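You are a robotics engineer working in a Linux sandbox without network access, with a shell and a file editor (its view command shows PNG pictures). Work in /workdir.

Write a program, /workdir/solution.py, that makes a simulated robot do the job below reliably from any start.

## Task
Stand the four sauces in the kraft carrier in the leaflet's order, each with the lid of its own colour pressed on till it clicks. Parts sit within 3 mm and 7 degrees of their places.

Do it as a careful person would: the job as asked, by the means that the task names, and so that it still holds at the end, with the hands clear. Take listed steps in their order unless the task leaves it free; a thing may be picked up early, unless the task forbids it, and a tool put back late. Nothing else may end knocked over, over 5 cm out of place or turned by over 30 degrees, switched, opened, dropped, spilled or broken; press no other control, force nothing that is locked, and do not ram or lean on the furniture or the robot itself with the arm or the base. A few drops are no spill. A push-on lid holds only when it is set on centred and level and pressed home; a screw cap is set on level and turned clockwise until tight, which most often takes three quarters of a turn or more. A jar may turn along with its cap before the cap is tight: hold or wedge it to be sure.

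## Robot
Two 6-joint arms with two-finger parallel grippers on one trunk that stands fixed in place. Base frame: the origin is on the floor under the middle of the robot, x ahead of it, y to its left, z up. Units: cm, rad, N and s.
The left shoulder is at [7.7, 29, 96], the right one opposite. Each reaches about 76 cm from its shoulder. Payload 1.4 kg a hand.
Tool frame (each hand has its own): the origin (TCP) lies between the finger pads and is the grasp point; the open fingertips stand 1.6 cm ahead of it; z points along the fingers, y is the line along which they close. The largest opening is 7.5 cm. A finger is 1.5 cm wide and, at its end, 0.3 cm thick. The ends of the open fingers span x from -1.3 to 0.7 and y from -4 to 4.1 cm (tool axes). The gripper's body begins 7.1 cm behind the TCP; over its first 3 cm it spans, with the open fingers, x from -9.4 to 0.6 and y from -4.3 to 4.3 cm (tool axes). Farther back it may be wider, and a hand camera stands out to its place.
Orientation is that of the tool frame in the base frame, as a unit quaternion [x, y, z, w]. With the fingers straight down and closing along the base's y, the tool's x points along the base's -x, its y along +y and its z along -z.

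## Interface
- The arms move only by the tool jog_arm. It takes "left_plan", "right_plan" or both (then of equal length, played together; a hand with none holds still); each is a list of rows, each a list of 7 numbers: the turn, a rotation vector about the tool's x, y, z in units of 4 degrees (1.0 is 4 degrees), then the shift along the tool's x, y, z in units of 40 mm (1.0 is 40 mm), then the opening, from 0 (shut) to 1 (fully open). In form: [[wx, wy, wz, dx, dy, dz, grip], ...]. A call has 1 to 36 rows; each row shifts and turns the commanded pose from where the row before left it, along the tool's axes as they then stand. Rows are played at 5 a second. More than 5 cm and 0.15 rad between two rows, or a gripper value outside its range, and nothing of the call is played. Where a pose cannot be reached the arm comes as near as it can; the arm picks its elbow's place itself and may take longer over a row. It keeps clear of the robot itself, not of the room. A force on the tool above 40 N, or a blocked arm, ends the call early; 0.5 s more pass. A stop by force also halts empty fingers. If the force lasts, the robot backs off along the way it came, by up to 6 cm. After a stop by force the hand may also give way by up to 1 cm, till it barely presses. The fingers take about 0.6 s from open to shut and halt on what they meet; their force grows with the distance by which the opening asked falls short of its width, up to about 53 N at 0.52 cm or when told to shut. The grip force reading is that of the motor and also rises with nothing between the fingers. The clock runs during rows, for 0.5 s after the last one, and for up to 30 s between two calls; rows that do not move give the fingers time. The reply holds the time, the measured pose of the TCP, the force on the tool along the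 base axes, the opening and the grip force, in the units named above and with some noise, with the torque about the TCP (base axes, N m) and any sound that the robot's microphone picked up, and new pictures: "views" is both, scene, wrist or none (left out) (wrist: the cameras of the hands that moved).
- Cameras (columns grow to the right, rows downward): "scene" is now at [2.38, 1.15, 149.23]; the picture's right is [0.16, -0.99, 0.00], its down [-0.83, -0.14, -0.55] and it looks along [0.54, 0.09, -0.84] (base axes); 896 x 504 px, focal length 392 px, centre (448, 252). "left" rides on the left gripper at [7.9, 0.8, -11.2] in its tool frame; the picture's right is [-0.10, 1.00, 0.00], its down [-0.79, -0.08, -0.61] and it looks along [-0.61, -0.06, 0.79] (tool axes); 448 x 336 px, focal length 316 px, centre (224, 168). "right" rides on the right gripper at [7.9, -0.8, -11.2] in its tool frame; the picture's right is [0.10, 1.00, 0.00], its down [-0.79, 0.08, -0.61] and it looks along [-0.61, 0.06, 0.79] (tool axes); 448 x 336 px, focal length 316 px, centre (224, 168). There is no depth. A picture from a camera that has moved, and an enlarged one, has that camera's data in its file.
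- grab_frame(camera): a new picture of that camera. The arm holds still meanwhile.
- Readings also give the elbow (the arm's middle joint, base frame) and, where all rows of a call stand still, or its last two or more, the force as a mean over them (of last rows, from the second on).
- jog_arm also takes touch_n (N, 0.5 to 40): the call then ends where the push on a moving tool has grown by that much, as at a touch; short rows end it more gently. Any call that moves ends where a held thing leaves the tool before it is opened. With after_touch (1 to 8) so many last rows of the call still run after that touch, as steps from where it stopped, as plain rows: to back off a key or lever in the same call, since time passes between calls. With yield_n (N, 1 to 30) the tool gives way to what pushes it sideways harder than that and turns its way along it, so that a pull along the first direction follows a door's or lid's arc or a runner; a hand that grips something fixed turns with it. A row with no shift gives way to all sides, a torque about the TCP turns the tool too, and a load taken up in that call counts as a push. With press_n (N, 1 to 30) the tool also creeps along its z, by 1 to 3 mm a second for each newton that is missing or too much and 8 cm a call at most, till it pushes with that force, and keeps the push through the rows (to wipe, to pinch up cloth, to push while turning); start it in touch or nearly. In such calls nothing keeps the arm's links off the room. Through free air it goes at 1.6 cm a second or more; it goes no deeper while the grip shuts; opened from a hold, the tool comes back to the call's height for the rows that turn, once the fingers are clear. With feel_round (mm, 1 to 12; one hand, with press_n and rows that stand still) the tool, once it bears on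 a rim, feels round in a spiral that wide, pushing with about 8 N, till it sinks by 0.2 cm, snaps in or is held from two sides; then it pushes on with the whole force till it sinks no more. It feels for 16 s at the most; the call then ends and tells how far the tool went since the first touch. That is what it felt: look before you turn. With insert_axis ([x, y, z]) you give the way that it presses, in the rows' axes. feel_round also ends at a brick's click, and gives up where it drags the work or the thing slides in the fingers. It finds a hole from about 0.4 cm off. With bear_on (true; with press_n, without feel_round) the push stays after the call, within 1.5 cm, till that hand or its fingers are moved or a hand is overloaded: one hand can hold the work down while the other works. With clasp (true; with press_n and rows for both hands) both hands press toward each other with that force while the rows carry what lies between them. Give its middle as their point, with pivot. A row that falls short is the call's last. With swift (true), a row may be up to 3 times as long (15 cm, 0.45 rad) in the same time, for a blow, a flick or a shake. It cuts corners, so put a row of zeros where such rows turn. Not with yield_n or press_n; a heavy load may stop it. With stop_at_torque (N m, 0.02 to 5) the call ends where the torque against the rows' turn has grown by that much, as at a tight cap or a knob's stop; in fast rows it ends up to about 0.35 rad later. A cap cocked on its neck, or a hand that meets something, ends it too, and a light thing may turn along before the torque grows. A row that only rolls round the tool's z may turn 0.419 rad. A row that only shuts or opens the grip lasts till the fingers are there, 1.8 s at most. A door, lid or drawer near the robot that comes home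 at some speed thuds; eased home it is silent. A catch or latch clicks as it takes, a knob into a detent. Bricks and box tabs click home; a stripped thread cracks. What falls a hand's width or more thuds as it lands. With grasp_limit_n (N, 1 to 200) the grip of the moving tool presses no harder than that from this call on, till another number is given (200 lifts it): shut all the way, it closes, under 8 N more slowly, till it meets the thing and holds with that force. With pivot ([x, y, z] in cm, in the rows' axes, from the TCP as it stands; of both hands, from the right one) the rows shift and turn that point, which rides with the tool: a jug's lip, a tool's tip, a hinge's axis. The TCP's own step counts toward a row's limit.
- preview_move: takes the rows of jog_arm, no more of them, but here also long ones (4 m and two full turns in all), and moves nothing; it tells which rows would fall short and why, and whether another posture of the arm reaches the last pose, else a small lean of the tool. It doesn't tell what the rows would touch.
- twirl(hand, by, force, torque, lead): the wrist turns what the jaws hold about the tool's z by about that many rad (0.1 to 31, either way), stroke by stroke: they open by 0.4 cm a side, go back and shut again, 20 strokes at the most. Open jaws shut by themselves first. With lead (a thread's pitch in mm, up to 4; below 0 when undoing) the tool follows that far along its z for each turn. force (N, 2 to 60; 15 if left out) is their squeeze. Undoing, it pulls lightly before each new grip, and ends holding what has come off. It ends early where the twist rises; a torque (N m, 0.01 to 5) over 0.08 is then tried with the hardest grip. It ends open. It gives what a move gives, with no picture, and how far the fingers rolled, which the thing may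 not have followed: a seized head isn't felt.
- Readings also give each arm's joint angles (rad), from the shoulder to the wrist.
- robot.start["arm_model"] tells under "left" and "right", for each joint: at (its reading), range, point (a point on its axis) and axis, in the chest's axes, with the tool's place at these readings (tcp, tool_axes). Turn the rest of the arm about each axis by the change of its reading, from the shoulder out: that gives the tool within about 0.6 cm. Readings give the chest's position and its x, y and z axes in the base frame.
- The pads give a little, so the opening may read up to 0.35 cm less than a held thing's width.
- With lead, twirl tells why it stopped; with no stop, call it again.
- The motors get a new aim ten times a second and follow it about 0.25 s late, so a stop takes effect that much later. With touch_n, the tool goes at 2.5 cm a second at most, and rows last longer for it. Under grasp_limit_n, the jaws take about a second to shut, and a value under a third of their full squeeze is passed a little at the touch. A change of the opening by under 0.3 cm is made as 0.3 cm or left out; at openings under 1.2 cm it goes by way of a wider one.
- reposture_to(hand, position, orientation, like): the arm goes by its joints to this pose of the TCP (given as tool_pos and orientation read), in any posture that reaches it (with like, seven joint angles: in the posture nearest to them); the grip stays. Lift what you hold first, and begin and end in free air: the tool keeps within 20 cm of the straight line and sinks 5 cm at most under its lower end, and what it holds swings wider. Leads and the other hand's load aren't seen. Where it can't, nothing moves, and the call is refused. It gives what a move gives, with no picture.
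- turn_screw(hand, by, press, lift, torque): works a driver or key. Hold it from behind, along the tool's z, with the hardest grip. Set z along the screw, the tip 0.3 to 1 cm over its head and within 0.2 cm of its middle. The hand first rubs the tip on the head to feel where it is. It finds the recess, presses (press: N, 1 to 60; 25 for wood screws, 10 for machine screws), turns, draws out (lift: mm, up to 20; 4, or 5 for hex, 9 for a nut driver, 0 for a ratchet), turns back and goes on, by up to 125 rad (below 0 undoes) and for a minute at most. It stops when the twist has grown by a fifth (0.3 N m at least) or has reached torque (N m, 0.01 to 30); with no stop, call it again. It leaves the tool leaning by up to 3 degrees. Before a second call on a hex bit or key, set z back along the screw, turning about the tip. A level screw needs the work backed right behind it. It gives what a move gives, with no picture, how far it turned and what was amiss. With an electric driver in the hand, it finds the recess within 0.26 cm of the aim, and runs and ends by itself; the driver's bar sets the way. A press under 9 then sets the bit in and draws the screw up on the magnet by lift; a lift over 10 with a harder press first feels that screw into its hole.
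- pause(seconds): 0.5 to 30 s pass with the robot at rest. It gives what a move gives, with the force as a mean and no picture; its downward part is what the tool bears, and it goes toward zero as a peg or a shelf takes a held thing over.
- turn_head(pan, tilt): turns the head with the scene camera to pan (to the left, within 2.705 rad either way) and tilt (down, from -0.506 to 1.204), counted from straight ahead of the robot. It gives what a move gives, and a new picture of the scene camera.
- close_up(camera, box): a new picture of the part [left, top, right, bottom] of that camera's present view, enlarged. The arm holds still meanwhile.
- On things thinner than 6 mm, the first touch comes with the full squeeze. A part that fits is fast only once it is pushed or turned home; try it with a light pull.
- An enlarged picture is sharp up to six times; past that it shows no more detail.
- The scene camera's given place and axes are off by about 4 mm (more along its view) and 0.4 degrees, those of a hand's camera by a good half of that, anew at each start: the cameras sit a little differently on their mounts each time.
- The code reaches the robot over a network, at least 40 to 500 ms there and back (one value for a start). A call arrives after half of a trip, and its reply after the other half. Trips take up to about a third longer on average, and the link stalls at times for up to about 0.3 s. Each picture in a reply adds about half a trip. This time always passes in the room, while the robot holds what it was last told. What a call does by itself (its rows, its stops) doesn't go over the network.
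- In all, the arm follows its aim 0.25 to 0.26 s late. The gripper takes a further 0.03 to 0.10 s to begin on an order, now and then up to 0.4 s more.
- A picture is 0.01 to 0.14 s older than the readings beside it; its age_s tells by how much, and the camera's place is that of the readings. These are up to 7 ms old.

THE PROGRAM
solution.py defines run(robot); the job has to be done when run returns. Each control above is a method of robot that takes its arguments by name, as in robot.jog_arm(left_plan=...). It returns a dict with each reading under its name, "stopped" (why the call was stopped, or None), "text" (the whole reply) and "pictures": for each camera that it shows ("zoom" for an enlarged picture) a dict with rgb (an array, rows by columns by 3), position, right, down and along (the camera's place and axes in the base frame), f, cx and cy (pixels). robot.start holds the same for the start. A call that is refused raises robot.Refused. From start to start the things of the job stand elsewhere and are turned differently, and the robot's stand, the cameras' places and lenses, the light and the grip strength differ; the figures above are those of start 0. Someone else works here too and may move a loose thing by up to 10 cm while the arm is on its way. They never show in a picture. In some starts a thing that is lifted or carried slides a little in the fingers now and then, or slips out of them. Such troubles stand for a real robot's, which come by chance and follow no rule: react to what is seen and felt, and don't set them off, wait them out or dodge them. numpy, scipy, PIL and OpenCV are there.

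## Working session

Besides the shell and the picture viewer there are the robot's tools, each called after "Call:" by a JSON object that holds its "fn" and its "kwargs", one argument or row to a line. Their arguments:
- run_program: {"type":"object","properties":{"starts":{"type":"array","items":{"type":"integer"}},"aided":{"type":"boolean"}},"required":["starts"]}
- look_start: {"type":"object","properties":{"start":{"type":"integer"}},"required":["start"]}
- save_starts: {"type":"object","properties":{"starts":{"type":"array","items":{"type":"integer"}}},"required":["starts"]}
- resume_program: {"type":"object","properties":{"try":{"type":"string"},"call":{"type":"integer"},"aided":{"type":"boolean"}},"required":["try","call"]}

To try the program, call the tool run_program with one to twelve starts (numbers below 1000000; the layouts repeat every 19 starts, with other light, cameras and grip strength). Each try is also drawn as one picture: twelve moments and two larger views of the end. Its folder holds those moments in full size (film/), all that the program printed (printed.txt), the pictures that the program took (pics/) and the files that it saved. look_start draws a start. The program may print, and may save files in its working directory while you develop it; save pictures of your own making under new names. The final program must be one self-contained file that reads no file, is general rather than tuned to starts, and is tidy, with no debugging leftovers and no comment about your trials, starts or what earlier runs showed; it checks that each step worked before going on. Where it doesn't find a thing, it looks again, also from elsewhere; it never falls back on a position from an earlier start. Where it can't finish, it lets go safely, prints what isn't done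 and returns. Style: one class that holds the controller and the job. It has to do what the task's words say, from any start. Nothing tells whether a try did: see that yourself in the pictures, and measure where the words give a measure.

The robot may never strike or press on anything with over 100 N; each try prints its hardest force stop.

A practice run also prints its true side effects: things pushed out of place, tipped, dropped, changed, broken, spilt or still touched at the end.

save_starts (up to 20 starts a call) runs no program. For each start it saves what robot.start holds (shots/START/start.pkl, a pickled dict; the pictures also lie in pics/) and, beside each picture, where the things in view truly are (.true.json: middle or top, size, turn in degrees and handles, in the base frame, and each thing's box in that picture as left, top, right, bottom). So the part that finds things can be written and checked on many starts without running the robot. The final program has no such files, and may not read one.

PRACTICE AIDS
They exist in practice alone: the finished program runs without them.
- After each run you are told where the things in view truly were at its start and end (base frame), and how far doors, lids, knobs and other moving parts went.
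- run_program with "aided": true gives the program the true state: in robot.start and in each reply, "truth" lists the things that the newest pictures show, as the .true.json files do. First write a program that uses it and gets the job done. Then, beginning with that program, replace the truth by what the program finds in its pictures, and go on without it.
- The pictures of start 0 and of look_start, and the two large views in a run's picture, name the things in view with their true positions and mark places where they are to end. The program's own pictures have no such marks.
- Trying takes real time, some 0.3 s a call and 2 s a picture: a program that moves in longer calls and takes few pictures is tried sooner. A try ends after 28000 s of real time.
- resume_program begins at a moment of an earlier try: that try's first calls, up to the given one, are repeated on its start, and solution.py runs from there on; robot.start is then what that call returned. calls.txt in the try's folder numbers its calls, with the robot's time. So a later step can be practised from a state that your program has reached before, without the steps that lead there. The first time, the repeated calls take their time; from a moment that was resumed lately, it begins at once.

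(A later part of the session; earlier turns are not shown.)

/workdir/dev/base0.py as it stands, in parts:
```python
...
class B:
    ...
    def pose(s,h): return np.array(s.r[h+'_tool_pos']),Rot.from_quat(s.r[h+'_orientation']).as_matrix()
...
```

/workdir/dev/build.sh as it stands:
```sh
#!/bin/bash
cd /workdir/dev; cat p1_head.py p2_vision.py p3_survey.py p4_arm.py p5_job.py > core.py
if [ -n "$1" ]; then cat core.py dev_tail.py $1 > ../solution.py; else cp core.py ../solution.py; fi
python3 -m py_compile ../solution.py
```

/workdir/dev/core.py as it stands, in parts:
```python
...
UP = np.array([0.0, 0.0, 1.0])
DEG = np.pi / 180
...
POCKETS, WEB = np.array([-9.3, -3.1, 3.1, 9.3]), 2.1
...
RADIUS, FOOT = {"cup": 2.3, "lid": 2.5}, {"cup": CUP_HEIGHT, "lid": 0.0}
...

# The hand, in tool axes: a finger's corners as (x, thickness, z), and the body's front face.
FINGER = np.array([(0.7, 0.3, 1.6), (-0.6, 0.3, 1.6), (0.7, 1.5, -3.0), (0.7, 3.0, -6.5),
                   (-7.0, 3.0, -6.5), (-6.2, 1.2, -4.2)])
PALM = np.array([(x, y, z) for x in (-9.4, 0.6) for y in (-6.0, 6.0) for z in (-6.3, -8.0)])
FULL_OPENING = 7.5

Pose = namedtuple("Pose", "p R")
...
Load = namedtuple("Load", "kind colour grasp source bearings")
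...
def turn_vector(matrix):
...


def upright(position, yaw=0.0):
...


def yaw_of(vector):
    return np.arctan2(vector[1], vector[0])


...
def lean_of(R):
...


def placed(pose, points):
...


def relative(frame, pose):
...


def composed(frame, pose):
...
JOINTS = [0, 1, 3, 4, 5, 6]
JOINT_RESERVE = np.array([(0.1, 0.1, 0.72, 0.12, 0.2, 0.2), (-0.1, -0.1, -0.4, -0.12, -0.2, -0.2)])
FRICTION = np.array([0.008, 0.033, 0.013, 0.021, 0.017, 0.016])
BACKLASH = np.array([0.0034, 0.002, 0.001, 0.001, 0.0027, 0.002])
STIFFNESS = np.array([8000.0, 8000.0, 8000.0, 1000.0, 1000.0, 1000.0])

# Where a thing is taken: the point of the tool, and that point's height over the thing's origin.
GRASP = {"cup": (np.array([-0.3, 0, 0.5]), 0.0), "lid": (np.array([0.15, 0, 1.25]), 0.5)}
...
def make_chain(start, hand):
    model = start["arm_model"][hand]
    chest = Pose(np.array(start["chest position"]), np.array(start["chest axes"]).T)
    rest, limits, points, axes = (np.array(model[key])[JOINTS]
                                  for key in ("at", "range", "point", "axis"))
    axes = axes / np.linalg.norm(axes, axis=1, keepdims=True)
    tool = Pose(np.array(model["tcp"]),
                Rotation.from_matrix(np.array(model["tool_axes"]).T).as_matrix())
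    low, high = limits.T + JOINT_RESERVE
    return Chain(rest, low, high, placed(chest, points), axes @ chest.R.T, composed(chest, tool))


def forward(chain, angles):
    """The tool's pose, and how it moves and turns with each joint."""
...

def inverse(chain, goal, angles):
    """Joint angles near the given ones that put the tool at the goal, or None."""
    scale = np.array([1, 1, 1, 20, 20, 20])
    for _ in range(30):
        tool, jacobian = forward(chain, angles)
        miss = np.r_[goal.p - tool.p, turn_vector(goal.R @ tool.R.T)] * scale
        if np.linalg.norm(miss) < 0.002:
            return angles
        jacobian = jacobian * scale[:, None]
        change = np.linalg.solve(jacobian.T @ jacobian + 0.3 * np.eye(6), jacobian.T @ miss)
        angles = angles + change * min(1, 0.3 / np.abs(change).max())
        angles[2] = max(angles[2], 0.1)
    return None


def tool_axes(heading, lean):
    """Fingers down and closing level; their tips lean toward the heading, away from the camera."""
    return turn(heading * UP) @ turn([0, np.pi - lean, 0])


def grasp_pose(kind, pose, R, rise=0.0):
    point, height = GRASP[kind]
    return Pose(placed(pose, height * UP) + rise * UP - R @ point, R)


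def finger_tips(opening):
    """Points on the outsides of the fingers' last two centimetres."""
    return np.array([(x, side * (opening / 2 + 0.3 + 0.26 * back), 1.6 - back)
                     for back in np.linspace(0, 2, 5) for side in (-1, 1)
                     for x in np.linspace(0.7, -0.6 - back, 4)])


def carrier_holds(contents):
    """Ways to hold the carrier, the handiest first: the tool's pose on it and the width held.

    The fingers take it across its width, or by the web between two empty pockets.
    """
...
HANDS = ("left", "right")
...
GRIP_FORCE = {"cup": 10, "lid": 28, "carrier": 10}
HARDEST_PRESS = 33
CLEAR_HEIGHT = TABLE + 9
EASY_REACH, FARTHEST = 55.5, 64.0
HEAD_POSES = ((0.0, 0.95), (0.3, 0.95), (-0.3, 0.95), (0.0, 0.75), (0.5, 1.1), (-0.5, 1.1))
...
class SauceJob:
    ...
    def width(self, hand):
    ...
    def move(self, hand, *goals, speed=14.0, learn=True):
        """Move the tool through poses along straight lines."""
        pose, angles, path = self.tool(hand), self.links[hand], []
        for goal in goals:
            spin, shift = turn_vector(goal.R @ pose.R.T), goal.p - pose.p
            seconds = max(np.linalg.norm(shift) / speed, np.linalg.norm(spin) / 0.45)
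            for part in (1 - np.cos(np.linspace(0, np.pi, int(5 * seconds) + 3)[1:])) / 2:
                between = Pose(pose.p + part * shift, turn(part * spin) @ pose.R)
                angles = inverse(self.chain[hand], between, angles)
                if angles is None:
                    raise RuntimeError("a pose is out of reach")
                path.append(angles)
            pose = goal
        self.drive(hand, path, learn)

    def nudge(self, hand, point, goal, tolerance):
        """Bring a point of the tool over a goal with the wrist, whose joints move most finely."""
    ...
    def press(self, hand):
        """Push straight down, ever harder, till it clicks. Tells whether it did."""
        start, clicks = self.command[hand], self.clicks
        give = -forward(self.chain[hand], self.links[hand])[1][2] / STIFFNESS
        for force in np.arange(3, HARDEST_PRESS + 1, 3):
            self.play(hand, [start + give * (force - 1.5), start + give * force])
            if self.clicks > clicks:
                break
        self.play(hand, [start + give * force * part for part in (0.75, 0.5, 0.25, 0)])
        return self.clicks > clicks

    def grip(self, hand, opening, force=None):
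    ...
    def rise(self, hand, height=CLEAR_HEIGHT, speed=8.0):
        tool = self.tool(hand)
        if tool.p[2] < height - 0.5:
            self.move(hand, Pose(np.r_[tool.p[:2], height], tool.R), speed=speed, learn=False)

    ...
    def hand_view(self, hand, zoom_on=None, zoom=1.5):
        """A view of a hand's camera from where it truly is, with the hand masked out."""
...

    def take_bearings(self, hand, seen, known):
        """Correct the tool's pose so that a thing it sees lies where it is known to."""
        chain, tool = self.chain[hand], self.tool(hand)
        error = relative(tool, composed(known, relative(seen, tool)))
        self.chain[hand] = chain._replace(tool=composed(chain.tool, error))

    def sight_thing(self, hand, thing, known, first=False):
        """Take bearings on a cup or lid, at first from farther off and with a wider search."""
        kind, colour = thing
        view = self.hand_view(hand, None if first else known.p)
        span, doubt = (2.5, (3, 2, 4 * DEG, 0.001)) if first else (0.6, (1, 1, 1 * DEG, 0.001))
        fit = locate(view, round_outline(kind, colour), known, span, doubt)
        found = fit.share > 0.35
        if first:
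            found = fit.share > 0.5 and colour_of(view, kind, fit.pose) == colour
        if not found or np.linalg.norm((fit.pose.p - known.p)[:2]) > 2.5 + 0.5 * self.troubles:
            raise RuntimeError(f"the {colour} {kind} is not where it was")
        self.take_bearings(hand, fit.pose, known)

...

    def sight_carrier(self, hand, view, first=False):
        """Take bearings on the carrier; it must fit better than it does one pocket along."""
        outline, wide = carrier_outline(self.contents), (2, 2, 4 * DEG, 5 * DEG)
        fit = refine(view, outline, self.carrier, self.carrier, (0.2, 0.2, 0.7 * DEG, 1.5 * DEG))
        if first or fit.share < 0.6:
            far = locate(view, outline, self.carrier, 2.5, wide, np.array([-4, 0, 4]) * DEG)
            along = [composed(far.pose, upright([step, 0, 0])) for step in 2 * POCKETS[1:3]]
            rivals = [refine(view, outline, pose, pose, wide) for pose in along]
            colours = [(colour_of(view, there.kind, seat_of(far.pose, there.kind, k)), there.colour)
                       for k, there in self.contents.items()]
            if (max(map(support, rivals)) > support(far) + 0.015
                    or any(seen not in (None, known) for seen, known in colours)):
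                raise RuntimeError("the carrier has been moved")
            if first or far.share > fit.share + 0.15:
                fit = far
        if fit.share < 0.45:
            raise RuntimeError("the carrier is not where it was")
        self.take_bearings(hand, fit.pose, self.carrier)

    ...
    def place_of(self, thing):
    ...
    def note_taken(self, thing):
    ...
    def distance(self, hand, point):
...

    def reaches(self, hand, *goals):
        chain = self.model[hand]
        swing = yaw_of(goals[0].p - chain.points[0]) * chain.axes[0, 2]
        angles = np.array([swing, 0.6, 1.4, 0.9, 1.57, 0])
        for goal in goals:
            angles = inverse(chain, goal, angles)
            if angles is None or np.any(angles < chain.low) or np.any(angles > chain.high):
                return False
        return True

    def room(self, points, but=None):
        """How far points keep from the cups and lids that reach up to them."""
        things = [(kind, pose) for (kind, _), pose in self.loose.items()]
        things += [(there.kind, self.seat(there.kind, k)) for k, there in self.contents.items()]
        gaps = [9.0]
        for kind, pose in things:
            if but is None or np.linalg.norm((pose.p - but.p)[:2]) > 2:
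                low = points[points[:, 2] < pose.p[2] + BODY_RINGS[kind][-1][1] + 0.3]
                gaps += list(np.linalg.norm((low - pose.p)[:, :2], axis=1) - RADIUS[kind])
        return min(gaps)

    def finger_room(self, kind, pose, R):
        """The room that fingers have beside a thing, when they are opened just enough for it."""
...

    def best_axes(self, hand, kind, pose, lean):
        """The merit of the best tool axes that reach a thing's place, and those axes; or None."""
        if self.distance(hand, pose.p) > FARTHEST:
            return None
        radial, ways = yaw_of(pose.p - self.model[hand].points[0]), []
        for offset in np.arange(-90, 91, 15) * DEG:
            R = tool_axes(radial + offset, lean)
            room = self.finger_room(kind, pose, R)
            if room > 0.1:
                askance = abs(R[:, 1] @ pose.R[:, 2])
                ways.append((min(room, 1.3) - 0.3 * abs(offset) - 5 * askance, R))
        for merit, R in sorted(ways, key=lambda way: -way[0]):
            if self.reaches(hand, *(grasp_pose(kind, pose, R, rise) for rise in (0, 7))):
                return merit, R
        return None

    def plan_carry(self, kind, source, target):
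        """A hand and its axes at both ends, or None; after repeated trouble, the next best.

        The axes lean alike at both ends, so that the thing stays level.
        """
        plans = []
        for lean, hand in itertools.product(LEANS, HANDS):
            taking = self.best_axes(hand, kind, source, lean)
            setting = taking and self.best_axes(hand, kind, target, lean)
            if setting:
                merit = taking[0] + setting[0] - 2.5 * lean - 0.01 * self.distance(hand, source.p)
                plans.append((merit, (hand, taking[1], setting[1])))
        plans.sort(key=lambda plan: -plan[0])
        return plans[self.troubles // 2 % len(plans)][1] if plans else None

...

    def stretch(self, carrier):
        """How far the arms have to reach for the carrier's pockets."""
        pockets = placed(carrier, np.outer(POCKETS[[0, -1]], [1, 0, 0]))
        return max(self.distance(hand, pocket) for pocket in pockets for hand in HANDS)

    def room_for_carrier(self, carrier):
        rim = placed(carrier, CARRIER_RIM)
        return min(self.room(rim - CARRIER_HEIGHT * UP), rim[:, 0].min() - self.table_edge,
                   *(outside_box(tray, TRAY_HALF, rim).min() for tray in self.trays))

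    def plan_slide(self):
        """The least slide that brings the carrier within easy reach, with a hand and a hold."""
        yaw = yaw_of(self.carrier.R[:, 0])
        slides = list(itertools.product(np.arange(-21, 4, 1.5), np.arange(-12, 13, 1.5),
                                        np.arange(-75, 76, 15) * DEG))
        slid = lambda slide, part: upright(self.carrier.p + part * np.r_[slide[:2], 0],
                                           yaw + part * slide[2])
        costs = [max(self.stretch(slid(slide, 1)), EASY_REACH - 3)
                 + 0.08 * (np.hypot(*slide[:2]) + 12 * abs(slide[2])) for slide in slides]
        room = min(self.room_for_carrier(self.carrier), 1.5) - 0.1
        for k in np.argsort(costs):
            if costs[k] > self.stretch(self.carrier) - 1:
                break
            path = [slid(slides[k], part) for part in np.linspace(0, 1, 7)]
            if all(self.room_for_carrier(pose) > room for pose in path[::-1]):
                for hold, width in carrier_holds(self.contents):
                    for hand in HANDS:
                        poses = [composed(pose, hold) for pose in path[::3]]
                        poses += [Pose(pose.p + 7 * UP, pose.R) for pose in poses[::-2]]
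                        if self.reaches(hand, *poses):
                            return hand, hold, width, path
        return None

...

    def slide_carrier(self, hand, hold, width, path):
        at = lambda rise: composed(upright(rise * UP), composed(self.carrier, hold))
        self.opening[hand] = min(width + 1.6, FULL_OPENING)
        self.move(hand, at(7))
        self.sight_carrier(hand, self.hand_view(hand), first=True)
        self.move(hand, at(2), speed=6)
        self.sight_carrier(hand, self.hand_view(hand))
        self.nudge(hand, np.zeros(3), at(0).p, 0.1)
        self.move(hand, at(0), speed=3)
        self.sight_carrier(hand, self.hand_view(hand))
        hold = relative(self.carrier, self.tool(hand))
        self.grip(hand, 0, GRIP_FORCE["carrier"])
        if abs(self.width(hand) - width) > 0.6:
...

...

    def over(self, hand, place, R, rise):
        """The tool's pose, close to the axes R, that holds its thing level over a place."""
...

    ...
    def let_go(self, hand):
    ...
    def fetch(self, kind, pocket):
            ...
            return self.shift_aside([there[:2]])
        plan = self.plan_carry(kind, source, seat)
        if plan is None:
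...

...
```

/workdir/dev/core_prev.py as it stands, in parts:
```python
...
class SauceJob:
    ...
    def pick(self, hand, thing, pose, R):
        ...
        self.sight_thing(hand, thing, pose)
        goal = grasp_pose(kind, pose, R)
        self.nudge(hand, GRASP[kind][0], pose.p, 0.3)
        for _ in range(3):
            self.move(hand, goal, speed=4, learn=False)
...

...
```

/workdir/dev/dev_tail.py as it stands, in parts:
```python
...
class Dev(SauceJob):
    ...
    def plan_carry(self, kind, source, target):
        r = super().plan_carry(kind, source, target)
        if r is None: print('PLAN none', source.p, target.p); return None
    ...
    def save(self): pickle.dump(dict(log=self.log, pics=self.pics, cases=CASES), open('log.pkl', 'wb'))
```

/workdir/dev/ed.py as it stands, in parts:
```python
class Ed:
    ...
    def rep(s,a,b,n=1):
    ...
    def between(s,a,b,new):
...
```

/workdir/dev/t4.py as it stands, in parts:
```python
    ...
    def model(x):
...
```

```bash
cd /workdir/dev; cat > /tmp/edit4.py <<'EOF'
from ed import Ed
e = Ed('p1_head.py')
e.rep('''# The hand, in tool axes: a finger's corners as (x, thickness, z), and the body's front face.
''', '''# The hand, in tool axes: a finger's corners as (x, thickness, z), the body's front face and the
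# camera's outer end.
''')
e.rep('''FULL_OPENING = 7.5
''', '''BULK = np.vstack([PALM, (10.2, 0.0, -11.2)])
FULL_OPENING = 7.5
''')
e.rep('''def yaw_of(vector):''', '''def lifted(pose, height):
    return Pose(pose.p + height * UP, pose.R)


def yaw_of(vector):''')
e.save()

e = Ed('p4_arm.py')
e.between('JOINT_RESERVE =', 'FRICTION =', '''JOINT_MARGIN = np.array([(0.06, 0.1, 0.25, 0.06, 0.1, 0.1), (-0.06, -0.1, -0.1, -0.06, -0.1, -0.1)])
PLAN_RESERVE = np.array([0.05, 0.05, 0.47, 0.06, 0.1, 0.1])
''')
e.rep('''STIFFNESS = np.array([8000.0, 8000.0, 8000.0, 1000.0, 1000.0, 1000.0])
''', '''STIFFNESS = np.array([8000.0, 8000.0, 8000.0, 1000.0, 1000.0, 1000.0])
BODY_FRONT = 17.5
''')
e.rep('limits.T + JOINT_RESERVE', 'limits.T + JOINT_MARGIN')
e.between('def inverse(', 'def tool_axes(', '''def inverse(chain, goal, angles):
    """The joint angles near the given ones that bring the tool nearest to the goal."""
    scale = np.array([1, 1, 1, 20, 20, 20])
    for _ in range(30):
        tool, jacobian = forward(chain, angles)
        miss = np.r_[goal.p - tool.p, turn_vector(goal.R @ tool.R.T)] * scale
        jacobian = jacobian * scale[:, None]
        jacobian *= np.where(jacobian.T @ miss < 0, angles > chain.low, angles < chain.high)
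        change = np.linalg.solve(jacobian.T @ jacobian + 0.3 * np.eye(6), jacobian.T @ miss)
        size = np.abs(change).max()
        angles = np.clip(angles + change * 0.3 / max(size, 0.3), chain.low, chain.high)
        if size < 1e-4:
            break
    return angles


def give_of(chain, angles):
    """How far the joints' commands have to go on for each newton of a downward push."""
    return -forward(chain, angles)[1][2] / STIFFNESS


def reaches(chain, goals, push=0):
    """Whether an arm gets to some poses with ease and can push down there, clear of the body."""
    swing = yaw_of(goals[0].p - chain.points[0]) * chain.axes[0, 2]
    angles = np.array([swing, 0.6, 1.4, 0.9, 1.57, 0])
    for goal in goals:
        angles = inverse(chain, goal, angles)
        commands = np.array([angles, angles + push * give_of(chain, angles)])
        tool, pushing = (forward(chain, command)[0] for command in commands)
        if (np.linalg.norm(tool.p - goal.p) > 0.05 or placed(pushing, BULK)[:, 0].min() < BODY_FRONT
                or np.any(np.minimum(commands - chain.low, chain.high - commands) < PLAN_RESERVE)):
            return False
    return True


''')
e.between('def grasp_pose(', 'def finger_tips(', '''def grasp_pose(kind, pose, R):
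    point, height = GRASP[kind]
    return Pose(placed(pose, height * UP) - R @ point, R)


''')
e.save()

e = Ed('p5_job.py')
e.rep('''                if angles is None:
                    raise RuntimeError("a pose is out of reach")
''', '')
e.rep('''        give = -forward(self.chain[hand], self.links[hand])[1][2] / STIFFNESS
''', '''        give = give_of(self.chain[hand], self.links[hand])
''')
e.rep('''Pose(np.r_[tool.p[:2], height], tool.R), speed=speed''', '''lifted(tool, height - tool.p[2]), speed=speed''')
e.between('    def reaches(self', '    def room(self', '')
e.between('    def take_bearings(self', '    def sight_thing(self', '''    def take_bearings(self, hand, seen, known, first):
        """Correct the tool's pose so that a thing it sees lies where it is known to."""
        if lean_of(seen.R @ known.R.T) > (9 if first else 4) * DEG:
            raise RuntimeError("a thing leans otherwise than it did")
        chain, tool = self.chain[hand], self.tool(hand)
        error = relative(tool, composed(known, relative(seen, tool)))
        self.chain[hand] = chain._replace(tool=composed(chain.tool, error))

''')
e.rep('self.take_bearings(hand, fit.pose, known)', 'self.take_bearings(hand, fit.pose, known, first)')
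e.rep('self.take_bearings(hand, fit.pose, self.carrier)', 'self.take_bearings(hand, fit.pose, self.carrier, first)')
e.rep('def best_axes(self, hand, kind, pose, lean):', 'def best_axes(self, hand, kind, pose, lean, push=0):')
e.rep('''            if self.reaches(hand, *(grasp_pose(kind, pose, R, rise) for rise in (0, 7))):
''', '''            goal = grasp_pose(kind, pose, R)
            if reaches(self.model[hand], [goal], push) and reaches(self.model[hand], [lifted(goal, 7)]):
''')
e.rep('''            goal = grasp_pose(kind, pose, R)
            if reaches(self.model[hand], [goal], push) and reaches(self.model[hand], [lifted(goal, 7)]):
''', '''            goal = grasp_pose(kind, pose, R)
            if reaches(arm, [goal], push) and reaches(arm, [lifted(goal, 7)]):
''')
e.rep('''        radial, ways = yaw_of(pose.p - self.model[hand].points[0]), []
        for offset in np.arange(-90, 91, 15) * DEG:
            R = tool_axes(radial + offset, lean)
''', '''        arm, ways = self.model[hand], []
        for offset in np.arange(-90, 91, 15) * DEG:
            R = tool_axes(yaw_of(pose.p - arm.points[0]) + offset, lean)
''')
e.rep('def plan_carry(self, kind, source, target):', 'def plan_carry(self, kind, source, target, push=0):')
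e.rep('self.best_axes(hand, kind, target, lean)', 'self.best_axes(hand, kind, target, lean, push)')
e.rep('plan = self.plan_carry(kind, source, seat)', 'plan = self.plan_carry(kind, source, seat, HARDEST_PRESS if kind == "lid" else 0)')
e.between('    def stretch(self', '    def room_for_carrier(self', '''    def stretch(self, carrier):
        """How far the arms have to reach for the carrier's pockets; too near counts as too far."""
        pockets = placed(carrier, np.outer(POCKETS[[0, -1]], [1, 0, 0]))
        return max(EASY_REACH + NEAREST - pockets[:, 0].min(),
                   *(self.distance(hand, pocket) for pocket in pockets for hand in HANDS))

''')
e.rep('EASY_REACH, FARTHEST = 55.5, 64.0', 'NEAREST, EASY_REACH, FARTHEST = 28.5, 55.5, 64.0')
e.rep('np.arange(-21, 4, 1.5)', 'np.arange(-21, 10, 1.5)')
e.rep('''                        poses += [Pose(pose.p + 7 * UP, pose.R) for pose in poses[::-2]]
                        if self.reaches(hand, *poses):
''', '''                        poses += [lifted(pose, 7) for pose in poses[::-2]]
                        if reaches(self.model[hand], poses):
''')
e.between('    def slide_carrier(self', '    def over(self', '''    def lower_round(self, hand, goal, look, tolerance, sink=0.0):
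        """Lower the open fingers round a thing, taking bearings by a look at each stage."""
        tips = 1.2 * UP
        self.move(hand, lifted(goal, 6.5))
        look(first=True)
        for _ in range(3):
            self.move(hand, lifted(goal, 2.6), speed=6)
            look(first=False)
            self.nudge(hand, tips, placed(goal, tips), tolerance)
            self.move(hand, lifted(goal, -sink), speed=3.5, learn=False)
            look(first=False)
            miss = placed(self.tool(hand), tips) - placed(goal, tips)
            if np.linalg.norm(miss[:2]) < 0.4 and miss[2] < 0.4 + 2 * sink:
                return
        raise RuntimeError("the fingers do not get round the thing")

    def slide_carrier(self, hand, hold, width, path):
        self.opening[hand] = min(width + 1.6, FULL_OPENING)
        self.lower_round(hand, composed(self.carrier, hold),
                         lambda first: self.sight_carrier(hand, self.hand_view(hand), first), 0.1)
        hold = relative(self.carrier, self.tool(hand))
        self.grip(hand, 0, GRIP_FORCE["carrier"])
        if abs(self.width(hand) - width) > 0.6:
            raise RuntimeError("the fingers missed the carrier")
        self.move(hand, *(composed(pose, hold) for pose in path[2::2]), speed=6, learn=False)
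        self.carrier = path[-1]
        self.let_go(hand)

    def pick(self, hand, thing, R):
        """Take a thing; for a lid the fingertips go down till they touch what it lies on."""
        (kind, colour), pose = thing, self.place_of(thing)
        spare = np.clip(self.finger_room(kind, pose, R) - 0.5, 0, 0.8)
        self.opening[hand] = 2 * RADIUS[kind] + 1.0 + spare
        self.lower_round(hand, grasp_pose(kind, pose, R),
                         lambda first: self.sight_thing(hand, thing, pose, first),
                         0.1 + spare / 8, sink=0.2 if kind == "lid" else 0.0)
        grasp = relative(self.tool(hand), upright(pose.p))
        self.grip(hand, 0, GRIP_FORCE[kind])
        if abs(self.width(hand) - 2 * RADIUS[kind]) > 0.6:
            raise RuntimeError(f"the fingers missed the {colour} {kind}")
        centred = Pose(grasp.p * [1, 0, 1], grasp.R)
        self.held[hand] = Load(kind, colour, centred, pose, self.chain[hand])
        self.note_taken(thing)

''')
e.rep('def sight_thing(self, hand, thing, known, first=False):', 'def sight_thing(self, hand, thing, known, first):')
e.rep('def sight_carrier(self, hand, view, first=False):', 'def sight_carrier(self, hand, view, first):')
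e.save()

e = Ed('dev_tail.py')
e.rep('def plan_carry(self, kind, source, target):', 'def plan_carry(self, kind, source, target, push=0):')
e.rep('super().plan_carry(kind, source, target)', 'super().plan_carry(kind, source, target, push)')
e.save()
EOF
PYTHONPATH=/workdir/dev python3 /tmp/edit4.py && ./build.sh e6.py && awk 'length>100{print FNR": "$0}' core.py; cat t33.py
```

```text
from core import *
from kin import load, truth
import sys,time
from multiprocessing import Pool
class R: pass
def one(s):
    r=R(); r.start=load(s); T=truth(s); j=SauceJob(r)
    c=T['kraft cup carrier']; yaw=c['yaw']*DEG
    j.carrier=upright([*c['centre'][:2],78],yaw)
    j.trays=[upright([*t['centre'][:2],76],t['yaw']*DEG) for n,t in T.items() if 'tray' in n]
    for n,t in T.items():
        if 'sauce' in n:
            k='lid' if 'sauce lid' in n else 'cup'
            j.loose[k,n.split()[0]]=upright([*t['centre'][:2],76.4+FOOT[k]])
    v=make_view(r.start['pictures']['scene'])
    j.table_edge=spot_table_edge(v,min(placed(j.carrier, rectangle(CARRIER_HALF))[:, 0]))
    s0=j.stretch(j.carrier)
    p=s0>EASY_REACH and j.plan_slide()
    if p: j.carrier=p[3][-1]
    j.carrier=upright(j.carrier.p,-np.pi/2+wrapped(yaw_of(j.carrier.R[:,0])+np.pi/2,np.pi))
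    out=[]; t0=time.time()
    for kind in ('cup','lid'):
        for k,col in enumerate(COLOURS):
            if (kind,col) not in j.loose: out.append('?'); continue
            pl=j.plan_carry(kind,j.loose[kind,col],j.seat(kind,k))
            if pl is None: print(s,col,kind,j.loose[kind,col].p,j.seat(kind,k).p,[(h,''.join('x' if j.best_axes(h,kind,q,l) else '.' for l in LEANS),round(j.distance(h,q.p),1)) for h in HANDS for q in (j.loose[kind,col],j.seat(kind,k))])
            out.append('--' if pl is None else pl[0][0]+'%.0f(%.1f,%.1f)'%(np.arccos(-pl[1][2,2])/DEG,min(2,j.finger_room(kind,j.loose[kind,col],pl[1])),min(2,j.finger_room(kind,j.seat(kind,k),pl[2]))))
            del j.loose[kind,col]; j.contents[k]=Seated(kind,col,(0,0))
    return f'{s} {s0:.1f} {p and p[0]} {j.stretch(j.carrier):.1f} '+' '.join(out)+' %.1fs'%((time.time()-t0)/8)
with Pool(8) as P: print('\n'.join(P.map(one,range(19))))
```

```bash
cd /workdir/dev && wc -l p*.py && cat t33.py
```

```text
   119 p1_head.py
   222 p2_vision.py
   157 p3_survey.py
   110 p4_arm.py
    81 p4_arm_v013.py
   663 p5_job.py
   613 p5_job_v013.py
   648 p5_job_v016.py
  2613 total
from core import *
from kin import load, truth
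import sys,time
from multiprocessing import Pool
class R: pass
def one(s):
    r=R(); r.start=load(s); T=truth(s); j=SauceJob(r)
    c=T['kraft cup carrier']; yaw=c['yaw']*DEG
    j.carrier=upright([*c['centre'][:2],78],yaw)
    j.trays=[upright([*t['centre'][:2],76],t['yaw']*DEG) for n,t in T.items() if 'tray' in n]
    for n,t in T.items():
        if 'sauce' in n:
            k='lid' if 'sauce lid' in n else 'cup'
            j.loose[k,n.split()[0]]=upright([*t['centre'][:2],76.4+FOOT[k]])
    v=make_view(r.start['pictures']['scene'])
    j.table_edge=spot_table_edge(v,min(placed(j.carrier, rectangle(CARRIER_HALF))[:, 0]))
    s0=j.stretch(j.carrier)
    p=s0>EASY_REACH and j.plan_slide()
    if p: j.carrier=p[3][-1]
    j.carrier=upright(j.carrier.p,-np.pi/2+wrapped(yaw_of(j.carrier.R[:,0])+np.pi/2,np.pi))
    out=[]; t0=time.time()
    for kind in ('cup','lid'):
        for k,col in enumerate(COLOURS):
            if (kind,col) not in j.loose: out.append('?'); continue
            pl=j.plan_carry(kind,j.loose[kind,col],j.seat(kind,k))
            if pl is None: print(s,col,kind,j.loose[kind,col].p,j.seat(kind,k).p,[(h,''.join('x' if j.best_axes(h,kind,q,l) else '.' for l in LEANS),round(j.distance(h,q.p),1)) for h in HANDS for q in (j.loose[kind,col],j.seat(kind,k))])
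            out.append('--' if pl is None else pl[0][0]+'%.0f(%.1f,%.1f)'%(np.arccos(-pl[1][2,2])/DEG,min(2,j.finger_room(kind,j.loose[kind,col],pl[1])),min(2,j.finger_room(kind,j.seat(kind,k),pl[2]))))
            del j.loose[kind,col]; j.contents[k]=Seated(kind,col,(0,0))
    return f'{s} {s0:.1f} {p and p[0]} {j.stretch(j.carrier):.1f} '+' '.join(out)+' %.1fs'%((time.time()-t0)/8)
with Pool(8) as P: print('\n'.join(P.map(one,range(19))))
```

```bash
cd /workdir/dev && cat p1_head.py p4_arm.py
```

```text
"""Stand four sauce cups in the kraft carrier in the leaflet's order and press their lids on.

The head camera reads the leaflet and finds the things. The arms' readings are some millimetres
and degrees off, so every grasp and every setting down is lined up in the hand camera's pictures,
by fitting the known shapes to their edges. Lengths are in cm, angles in rad, forces in N.
"""
import itertools
from collections import namedtuple

import cv2
import numpy as np
from scipy.ndimage import gaussian_filter1d, maximum_filter
from scipy.spatial.transform import Rotation

UP = np.array([0.0, 0.0, 1.0])
DEG = np.pi / 180

# The things. A cup's origin is the middle of its rim, a lid's the middle of its lower edge and
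# the carrier's the middle of its top face. Rings are (radius, height).
TABLE = 76.0
TRAY_HALF, TRAY_FLOOR, TRAY_RIM = 9.0, 0.4, 0.8
CARRIER_HALF, CARRIER_HEIGHT = np.array([12.75, 3.3]), 2.0
POCKETS, WEB = np.array([-9.3, -3.1, 3.1, 9.3]), 2.1
CUP_HEIGHT, LID_HEIGHT = 3.4, 1.0
RADIUS, FOOT = {"cup": 2.3, "lid": 2.5}, {"cup": CUP_HEIGHT, "lid": 0.0}
SEAT_HEIGHT = {"cup": 1.7, "lid": 0.9}
EDGE_RINGS = {"cup": [(2.07, -0.22), (2.14, 0.0)], "squeezed cup": [(2.02, -0.22), (2.09, 0.0)],
              "lid": [(2.5, 0.0), (2.5, 0.92), (2.42, 1.0)], "pocket": [(2.07, -0.12), (2.18, 0.0)]}
LID_SHOULDER = (2.48, 0.94)
BODY_RINGS = {"cup": [(1.8, -CUP_HEIGHT), (2.3, 0.0)], "lid": [(2.5, 0.0), (2.5, LID_HEIGHT)]}
COLOURS = ("red", "yellow", "green", "black")
TINTS = {"red": (0.7, -0.5, -0.2), "yellow": (0.3, 0.4, -0.7), "green": (-0.4, 1.0, -0.6),
         "black": (-0.33, -0.34, -0.33), "bright": (0.33, 0.34, 0.33),
         "kraft": (1.0, 0.3, -1.3), "no kraft": (-1.0, -0.3, 1.3)}

# The hand, in tool axes: a finger's corners as (x, thickness, z), the body's front face and the
# camera's outer end.
FINGER = np.array([(0.7, 0.3, 1.6), (-0.6, 0.3, 1.6), (0.7, 1.5, -3.0), (0.7, 3.0, -6.5),
                   (-7.0, 3.0, -6.5), (-6.2, 1.2, -4.2)])
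PALM = np.array([(x, y, z) for x in (-9.4, 0.6) for y in (-6.0, 6.0) for z in (-6.3, -8.0)])
BULK = np.vstack([PALM, (10.2, 0.0, -11.2)])
FULL_OPENING = 7.5

Pose = namedtuple("Pose", "p R")
View = namedtuple("View", "rgb shades origin axes f centre free")
Fit = namedtuple("Fit", "pose share seen")
Seated = namedtuple("Seated", "kind colour shift")
Load = namedtuple("Load", "kind colour grasp source bearings")


# ---------------------------------------------------------------- geometry

def turn(vector):
    """Rotation matrix of a rotation vector."""
    return cv2.Rodrigues(np.asarray(vector, float))[0]


def turn_vector(matrix):
    return Rotation.from_matrix(matrix).as_rotvec()


def upright(position, yaw=0.0):
    return Pose(np.asarray(position, float), turn(yaw * UP))


def lifted(pose, height):
    return Pose(pose.p + height * UP, pose.R)


def yaw_of(vector):
    return np.arctan2(vector[1], vector[0])


def wrapped(angle, period=2 * np.pi):
    return (angle + period / 2) % period - period / 2


def lean_of(R):
    return np.arccos(np.clip(R[2, 2], -1, 1))


def placed(pose, points):
    return np.asarray(points, float) @ pose.R.T + pose.p


def relative(frame, pose):
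    return Pose(frame.R.T @ (pose.p - frame.p), frame.R.T @ pose.R)


def composed(frame, pose):
    return Pose(placed(frame, pose.p), frame.R @ pose.R)


def compass(count):
    angles = np.arange(count) * 2 * np.pi / count
    return np.c_[np.cos(angles), np.sin(angles), np.zeros(count)]


def rectangle(half):
    return np.array([(-1, -1, 0), (1, -1, 0), (1, 1, 0), (-1, 1, 0)]) * [*half, 0]


def body_points(kind, pose):
    return placed(pose, np.vstack([compass(24) * r + z * UP for r, z in BODY_RINGS[kind]]))


def seat_of(carrier, kind, pocket, shift=(0, 0)):
    return composed(carrier, upright([POCKETS[pocket] + shift[0], shift[1], SEAT_HEIGHT[kind]]))


def outside_box(pose, half, points):
    """How far points lie outside a rectangle on the table; negative inside it."""
    beyond = np.abs((np.asarray(points) - pose.p) @ pose.R)[..., :2] - half
    return np.linalg.norm(np.maximum(beyond, 0), axis=-1) + np.minimum(beyond.max(axis=-1), 0)


CARRIER_BOX = np.vstack([rectangle(CARRIER_HALF), rectangle(CARRIER_HALF) - CARRIER_HEIGHT * UP])
CARRIER_RIM = np.vstack([np.linspace(a, b, 12)
                         for a, b in itertools.combinations(rectangle(CARRIER_HALF), 2)])

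# ---------------------------------------------------------------- the arm's model

JOINTS = [0, 1, 3, 4, 5, 6]
JOINT_MARGIN = np.array([(0.06, 0.1, 0.25, 0.06, 0.1, 0.1), (-0.06, -0.1, -0.1, -0.06, -0.1, -0.1)])
PLAN_RESERVE = np.array([0.05, 0.05, 0.47, 0.06, 0.1, 0.1])
FRICTION = np.array([0.008, 0.033, 0.013, 0.021, 0.017, 0.016])
BACKLASH = np.array([0.0034, 0.002, 0.001, 0.001, 0.0027, 0.002])
STIFFNESS = np.array([8000.0, 8000.0, 8000.0, 1000.0, 1000.0, 1000.0])
BODY_FRONT = 17.5

# Where a thing is taken: the point of the tool, and that point's height over the thing's origin.
GRASP = {"cup": (np.array([-0.3, 0, 0.5]), 0.0), "lid": (np.array([0.15, 0, 1.25]), 0.5)}
LEANS = np.array([10, 15, 20, 25, 30]) * DEG

Chain = namedtuple("Chain", "rest low high points axes tool")


def make_chain(start, hand):
    model = start["arm_model"][hand]
    chest = Pose(np.array(start["chest position"]), np.array(start["chest axes"]).T)
    rest, limits, points, axes = (np.array(model[key])[JOINTS]
                                  for key in ("at", "range", "point", "axis"))
    axes = axes / np.linalg.norm(axes, axis=1, keepdims=True)
    tool = Pose(np.array(model["tcp"]),
                Rotation.from_matrix(np.array(model["tool_axes"]).T).as_matrix())
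    low, high = limits.T + JOINT_MARGIN
    return Chain(rest, low, high, placed(chest, points), axes @ chest.R.T, composed(chest, tool))


def forward(chain, angles):
    """The tool's pose, and how it moves and turns with each joint."""
    link, points, axes = upright([0, 0, 0]), [], []
    for point, axis, angle in zip(chain.points, chain.axes, angles - chain.rest):
        point, axis = placed(link, point), link.R @ axis
        R = turn(axis * angle)
        link = Pose(R @ (link.p - point) + point, R @ link.R)
        points.append(point)
        axes.append(axis)
    tool = composed(link, chain.tool)
    return tool, np.vstack([np.cross(axes, tool.p - points).T, np.transpose(axes)])


def inverse(chain, goal, angles):
    """The joint angles near the given ones that bring the tool nearest to the goal."""
    scale = np.array([1, 1, 1, 20, 20, 20])
    for _ in range(30):
        tool, jacobian = forward(chain, angles)
        miss = np.r_[goal.p - tool.p, turn_vector(goal.R @ tool.R.T)] * scale
        jacobian = jacobian * scale[:, None]
        jacobian *= np.where(jacobian.T @ miss < 0, angles > chain.low, angles < chain.high)
        change = np.linalg.solve(jacobian.T @ jacobian + 0.3 * np.eye(6), jacobian.T @ miss)
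        size = np.abs(change).max()
        angles = np.clip(angles + change * 0.3 / max(size, 0.3), chain.low, chain.high)
        if size < 1e-4:
            break
    return angles


def give_of(chain, angles):
    """How far the joints' commands have to go on for each newton of a downward push."""
    return -forward(chain, angles)[1][2] / STIFFNESS


def reaches(chain, goals, push=0):
    """Whether an arm gets to some poses with ease and can push down there, clear of the body."""
    swing = yaw_of(goals[0].p - chain.points[0]) * chain.axes[0, 2]
    angles = np.array([swing, 0.6, 1.4, 0.9, 1.57, 0])
    for goal in goals:
        angles = inverse(chain, goal, angles)
        commands = np.array([angles, angles + push * give_of(chain, angles)])
        tool, pushing = (forward(chain, command)[0] for command in commands)
        if (np.linalg.norm(tool.p - goal.p) > 0.05 or placed(pushing, BULK)[:, 0].min() < BODY_FRONT
                or np.any(np.minimum(commands - chain.low, chain.high - commands) < PLAN_RESERVE)):
            return False
    return True


def tool_axes(heading, lean):
    """Fingers down and closing level; their tips lean toward the heading, away from the camera."""
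    return turn(heading * UP) @ turn([0, np.pi - lean, 0])


def grasp_pose(kind, pose, R):
    point, height = GRASP[kind]
    return Pose(placed(pose, height * UP) - R @ point, R)


def finger_tips(opening):
    """Points on the outsides of the fingers' last two centimetres."""
    return np.array([(x, side * (opening / 2 + 0.3 + 0.26 * back), 1.6 - back)
                     for back in np.linspace(0, 2, 5) for side in (-1, 1)
                     for x in np.linspace(0.7, -0.6 - back, 4)])


def carrier_holds(contents):
    """Ways to hold the carrier, the handiest first: the tool's pose on it and the width held.

    The fingers take it across its width, or by the web between two empty pockets.
    """
    holds = []
    for lean, x in itertools.product(LEANS, (0, -3.1, 3.1, -6.2, 6.2, -10, 10)):
        ways = [(0, 2 * CARRIER_HALF[1]), (np.pi, 2 * CARRIER_HALF[1])]
        beside = np.flatnonzero(np.abs(POCKETS - x) < 3.2)
        if len(beside) == 2 and not set(beside) & set(contents):
            ways += [(np.pi / 2, WEB), (-np.pi / 2, WEB)]
        for heading, width in ways:
            R = tool_axes(heading, lean)
            holds.append((Pose(np.array([x, 0, -0.8]) - R @ [-0.1, 0, 1.6], R), width))
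    return holds
```

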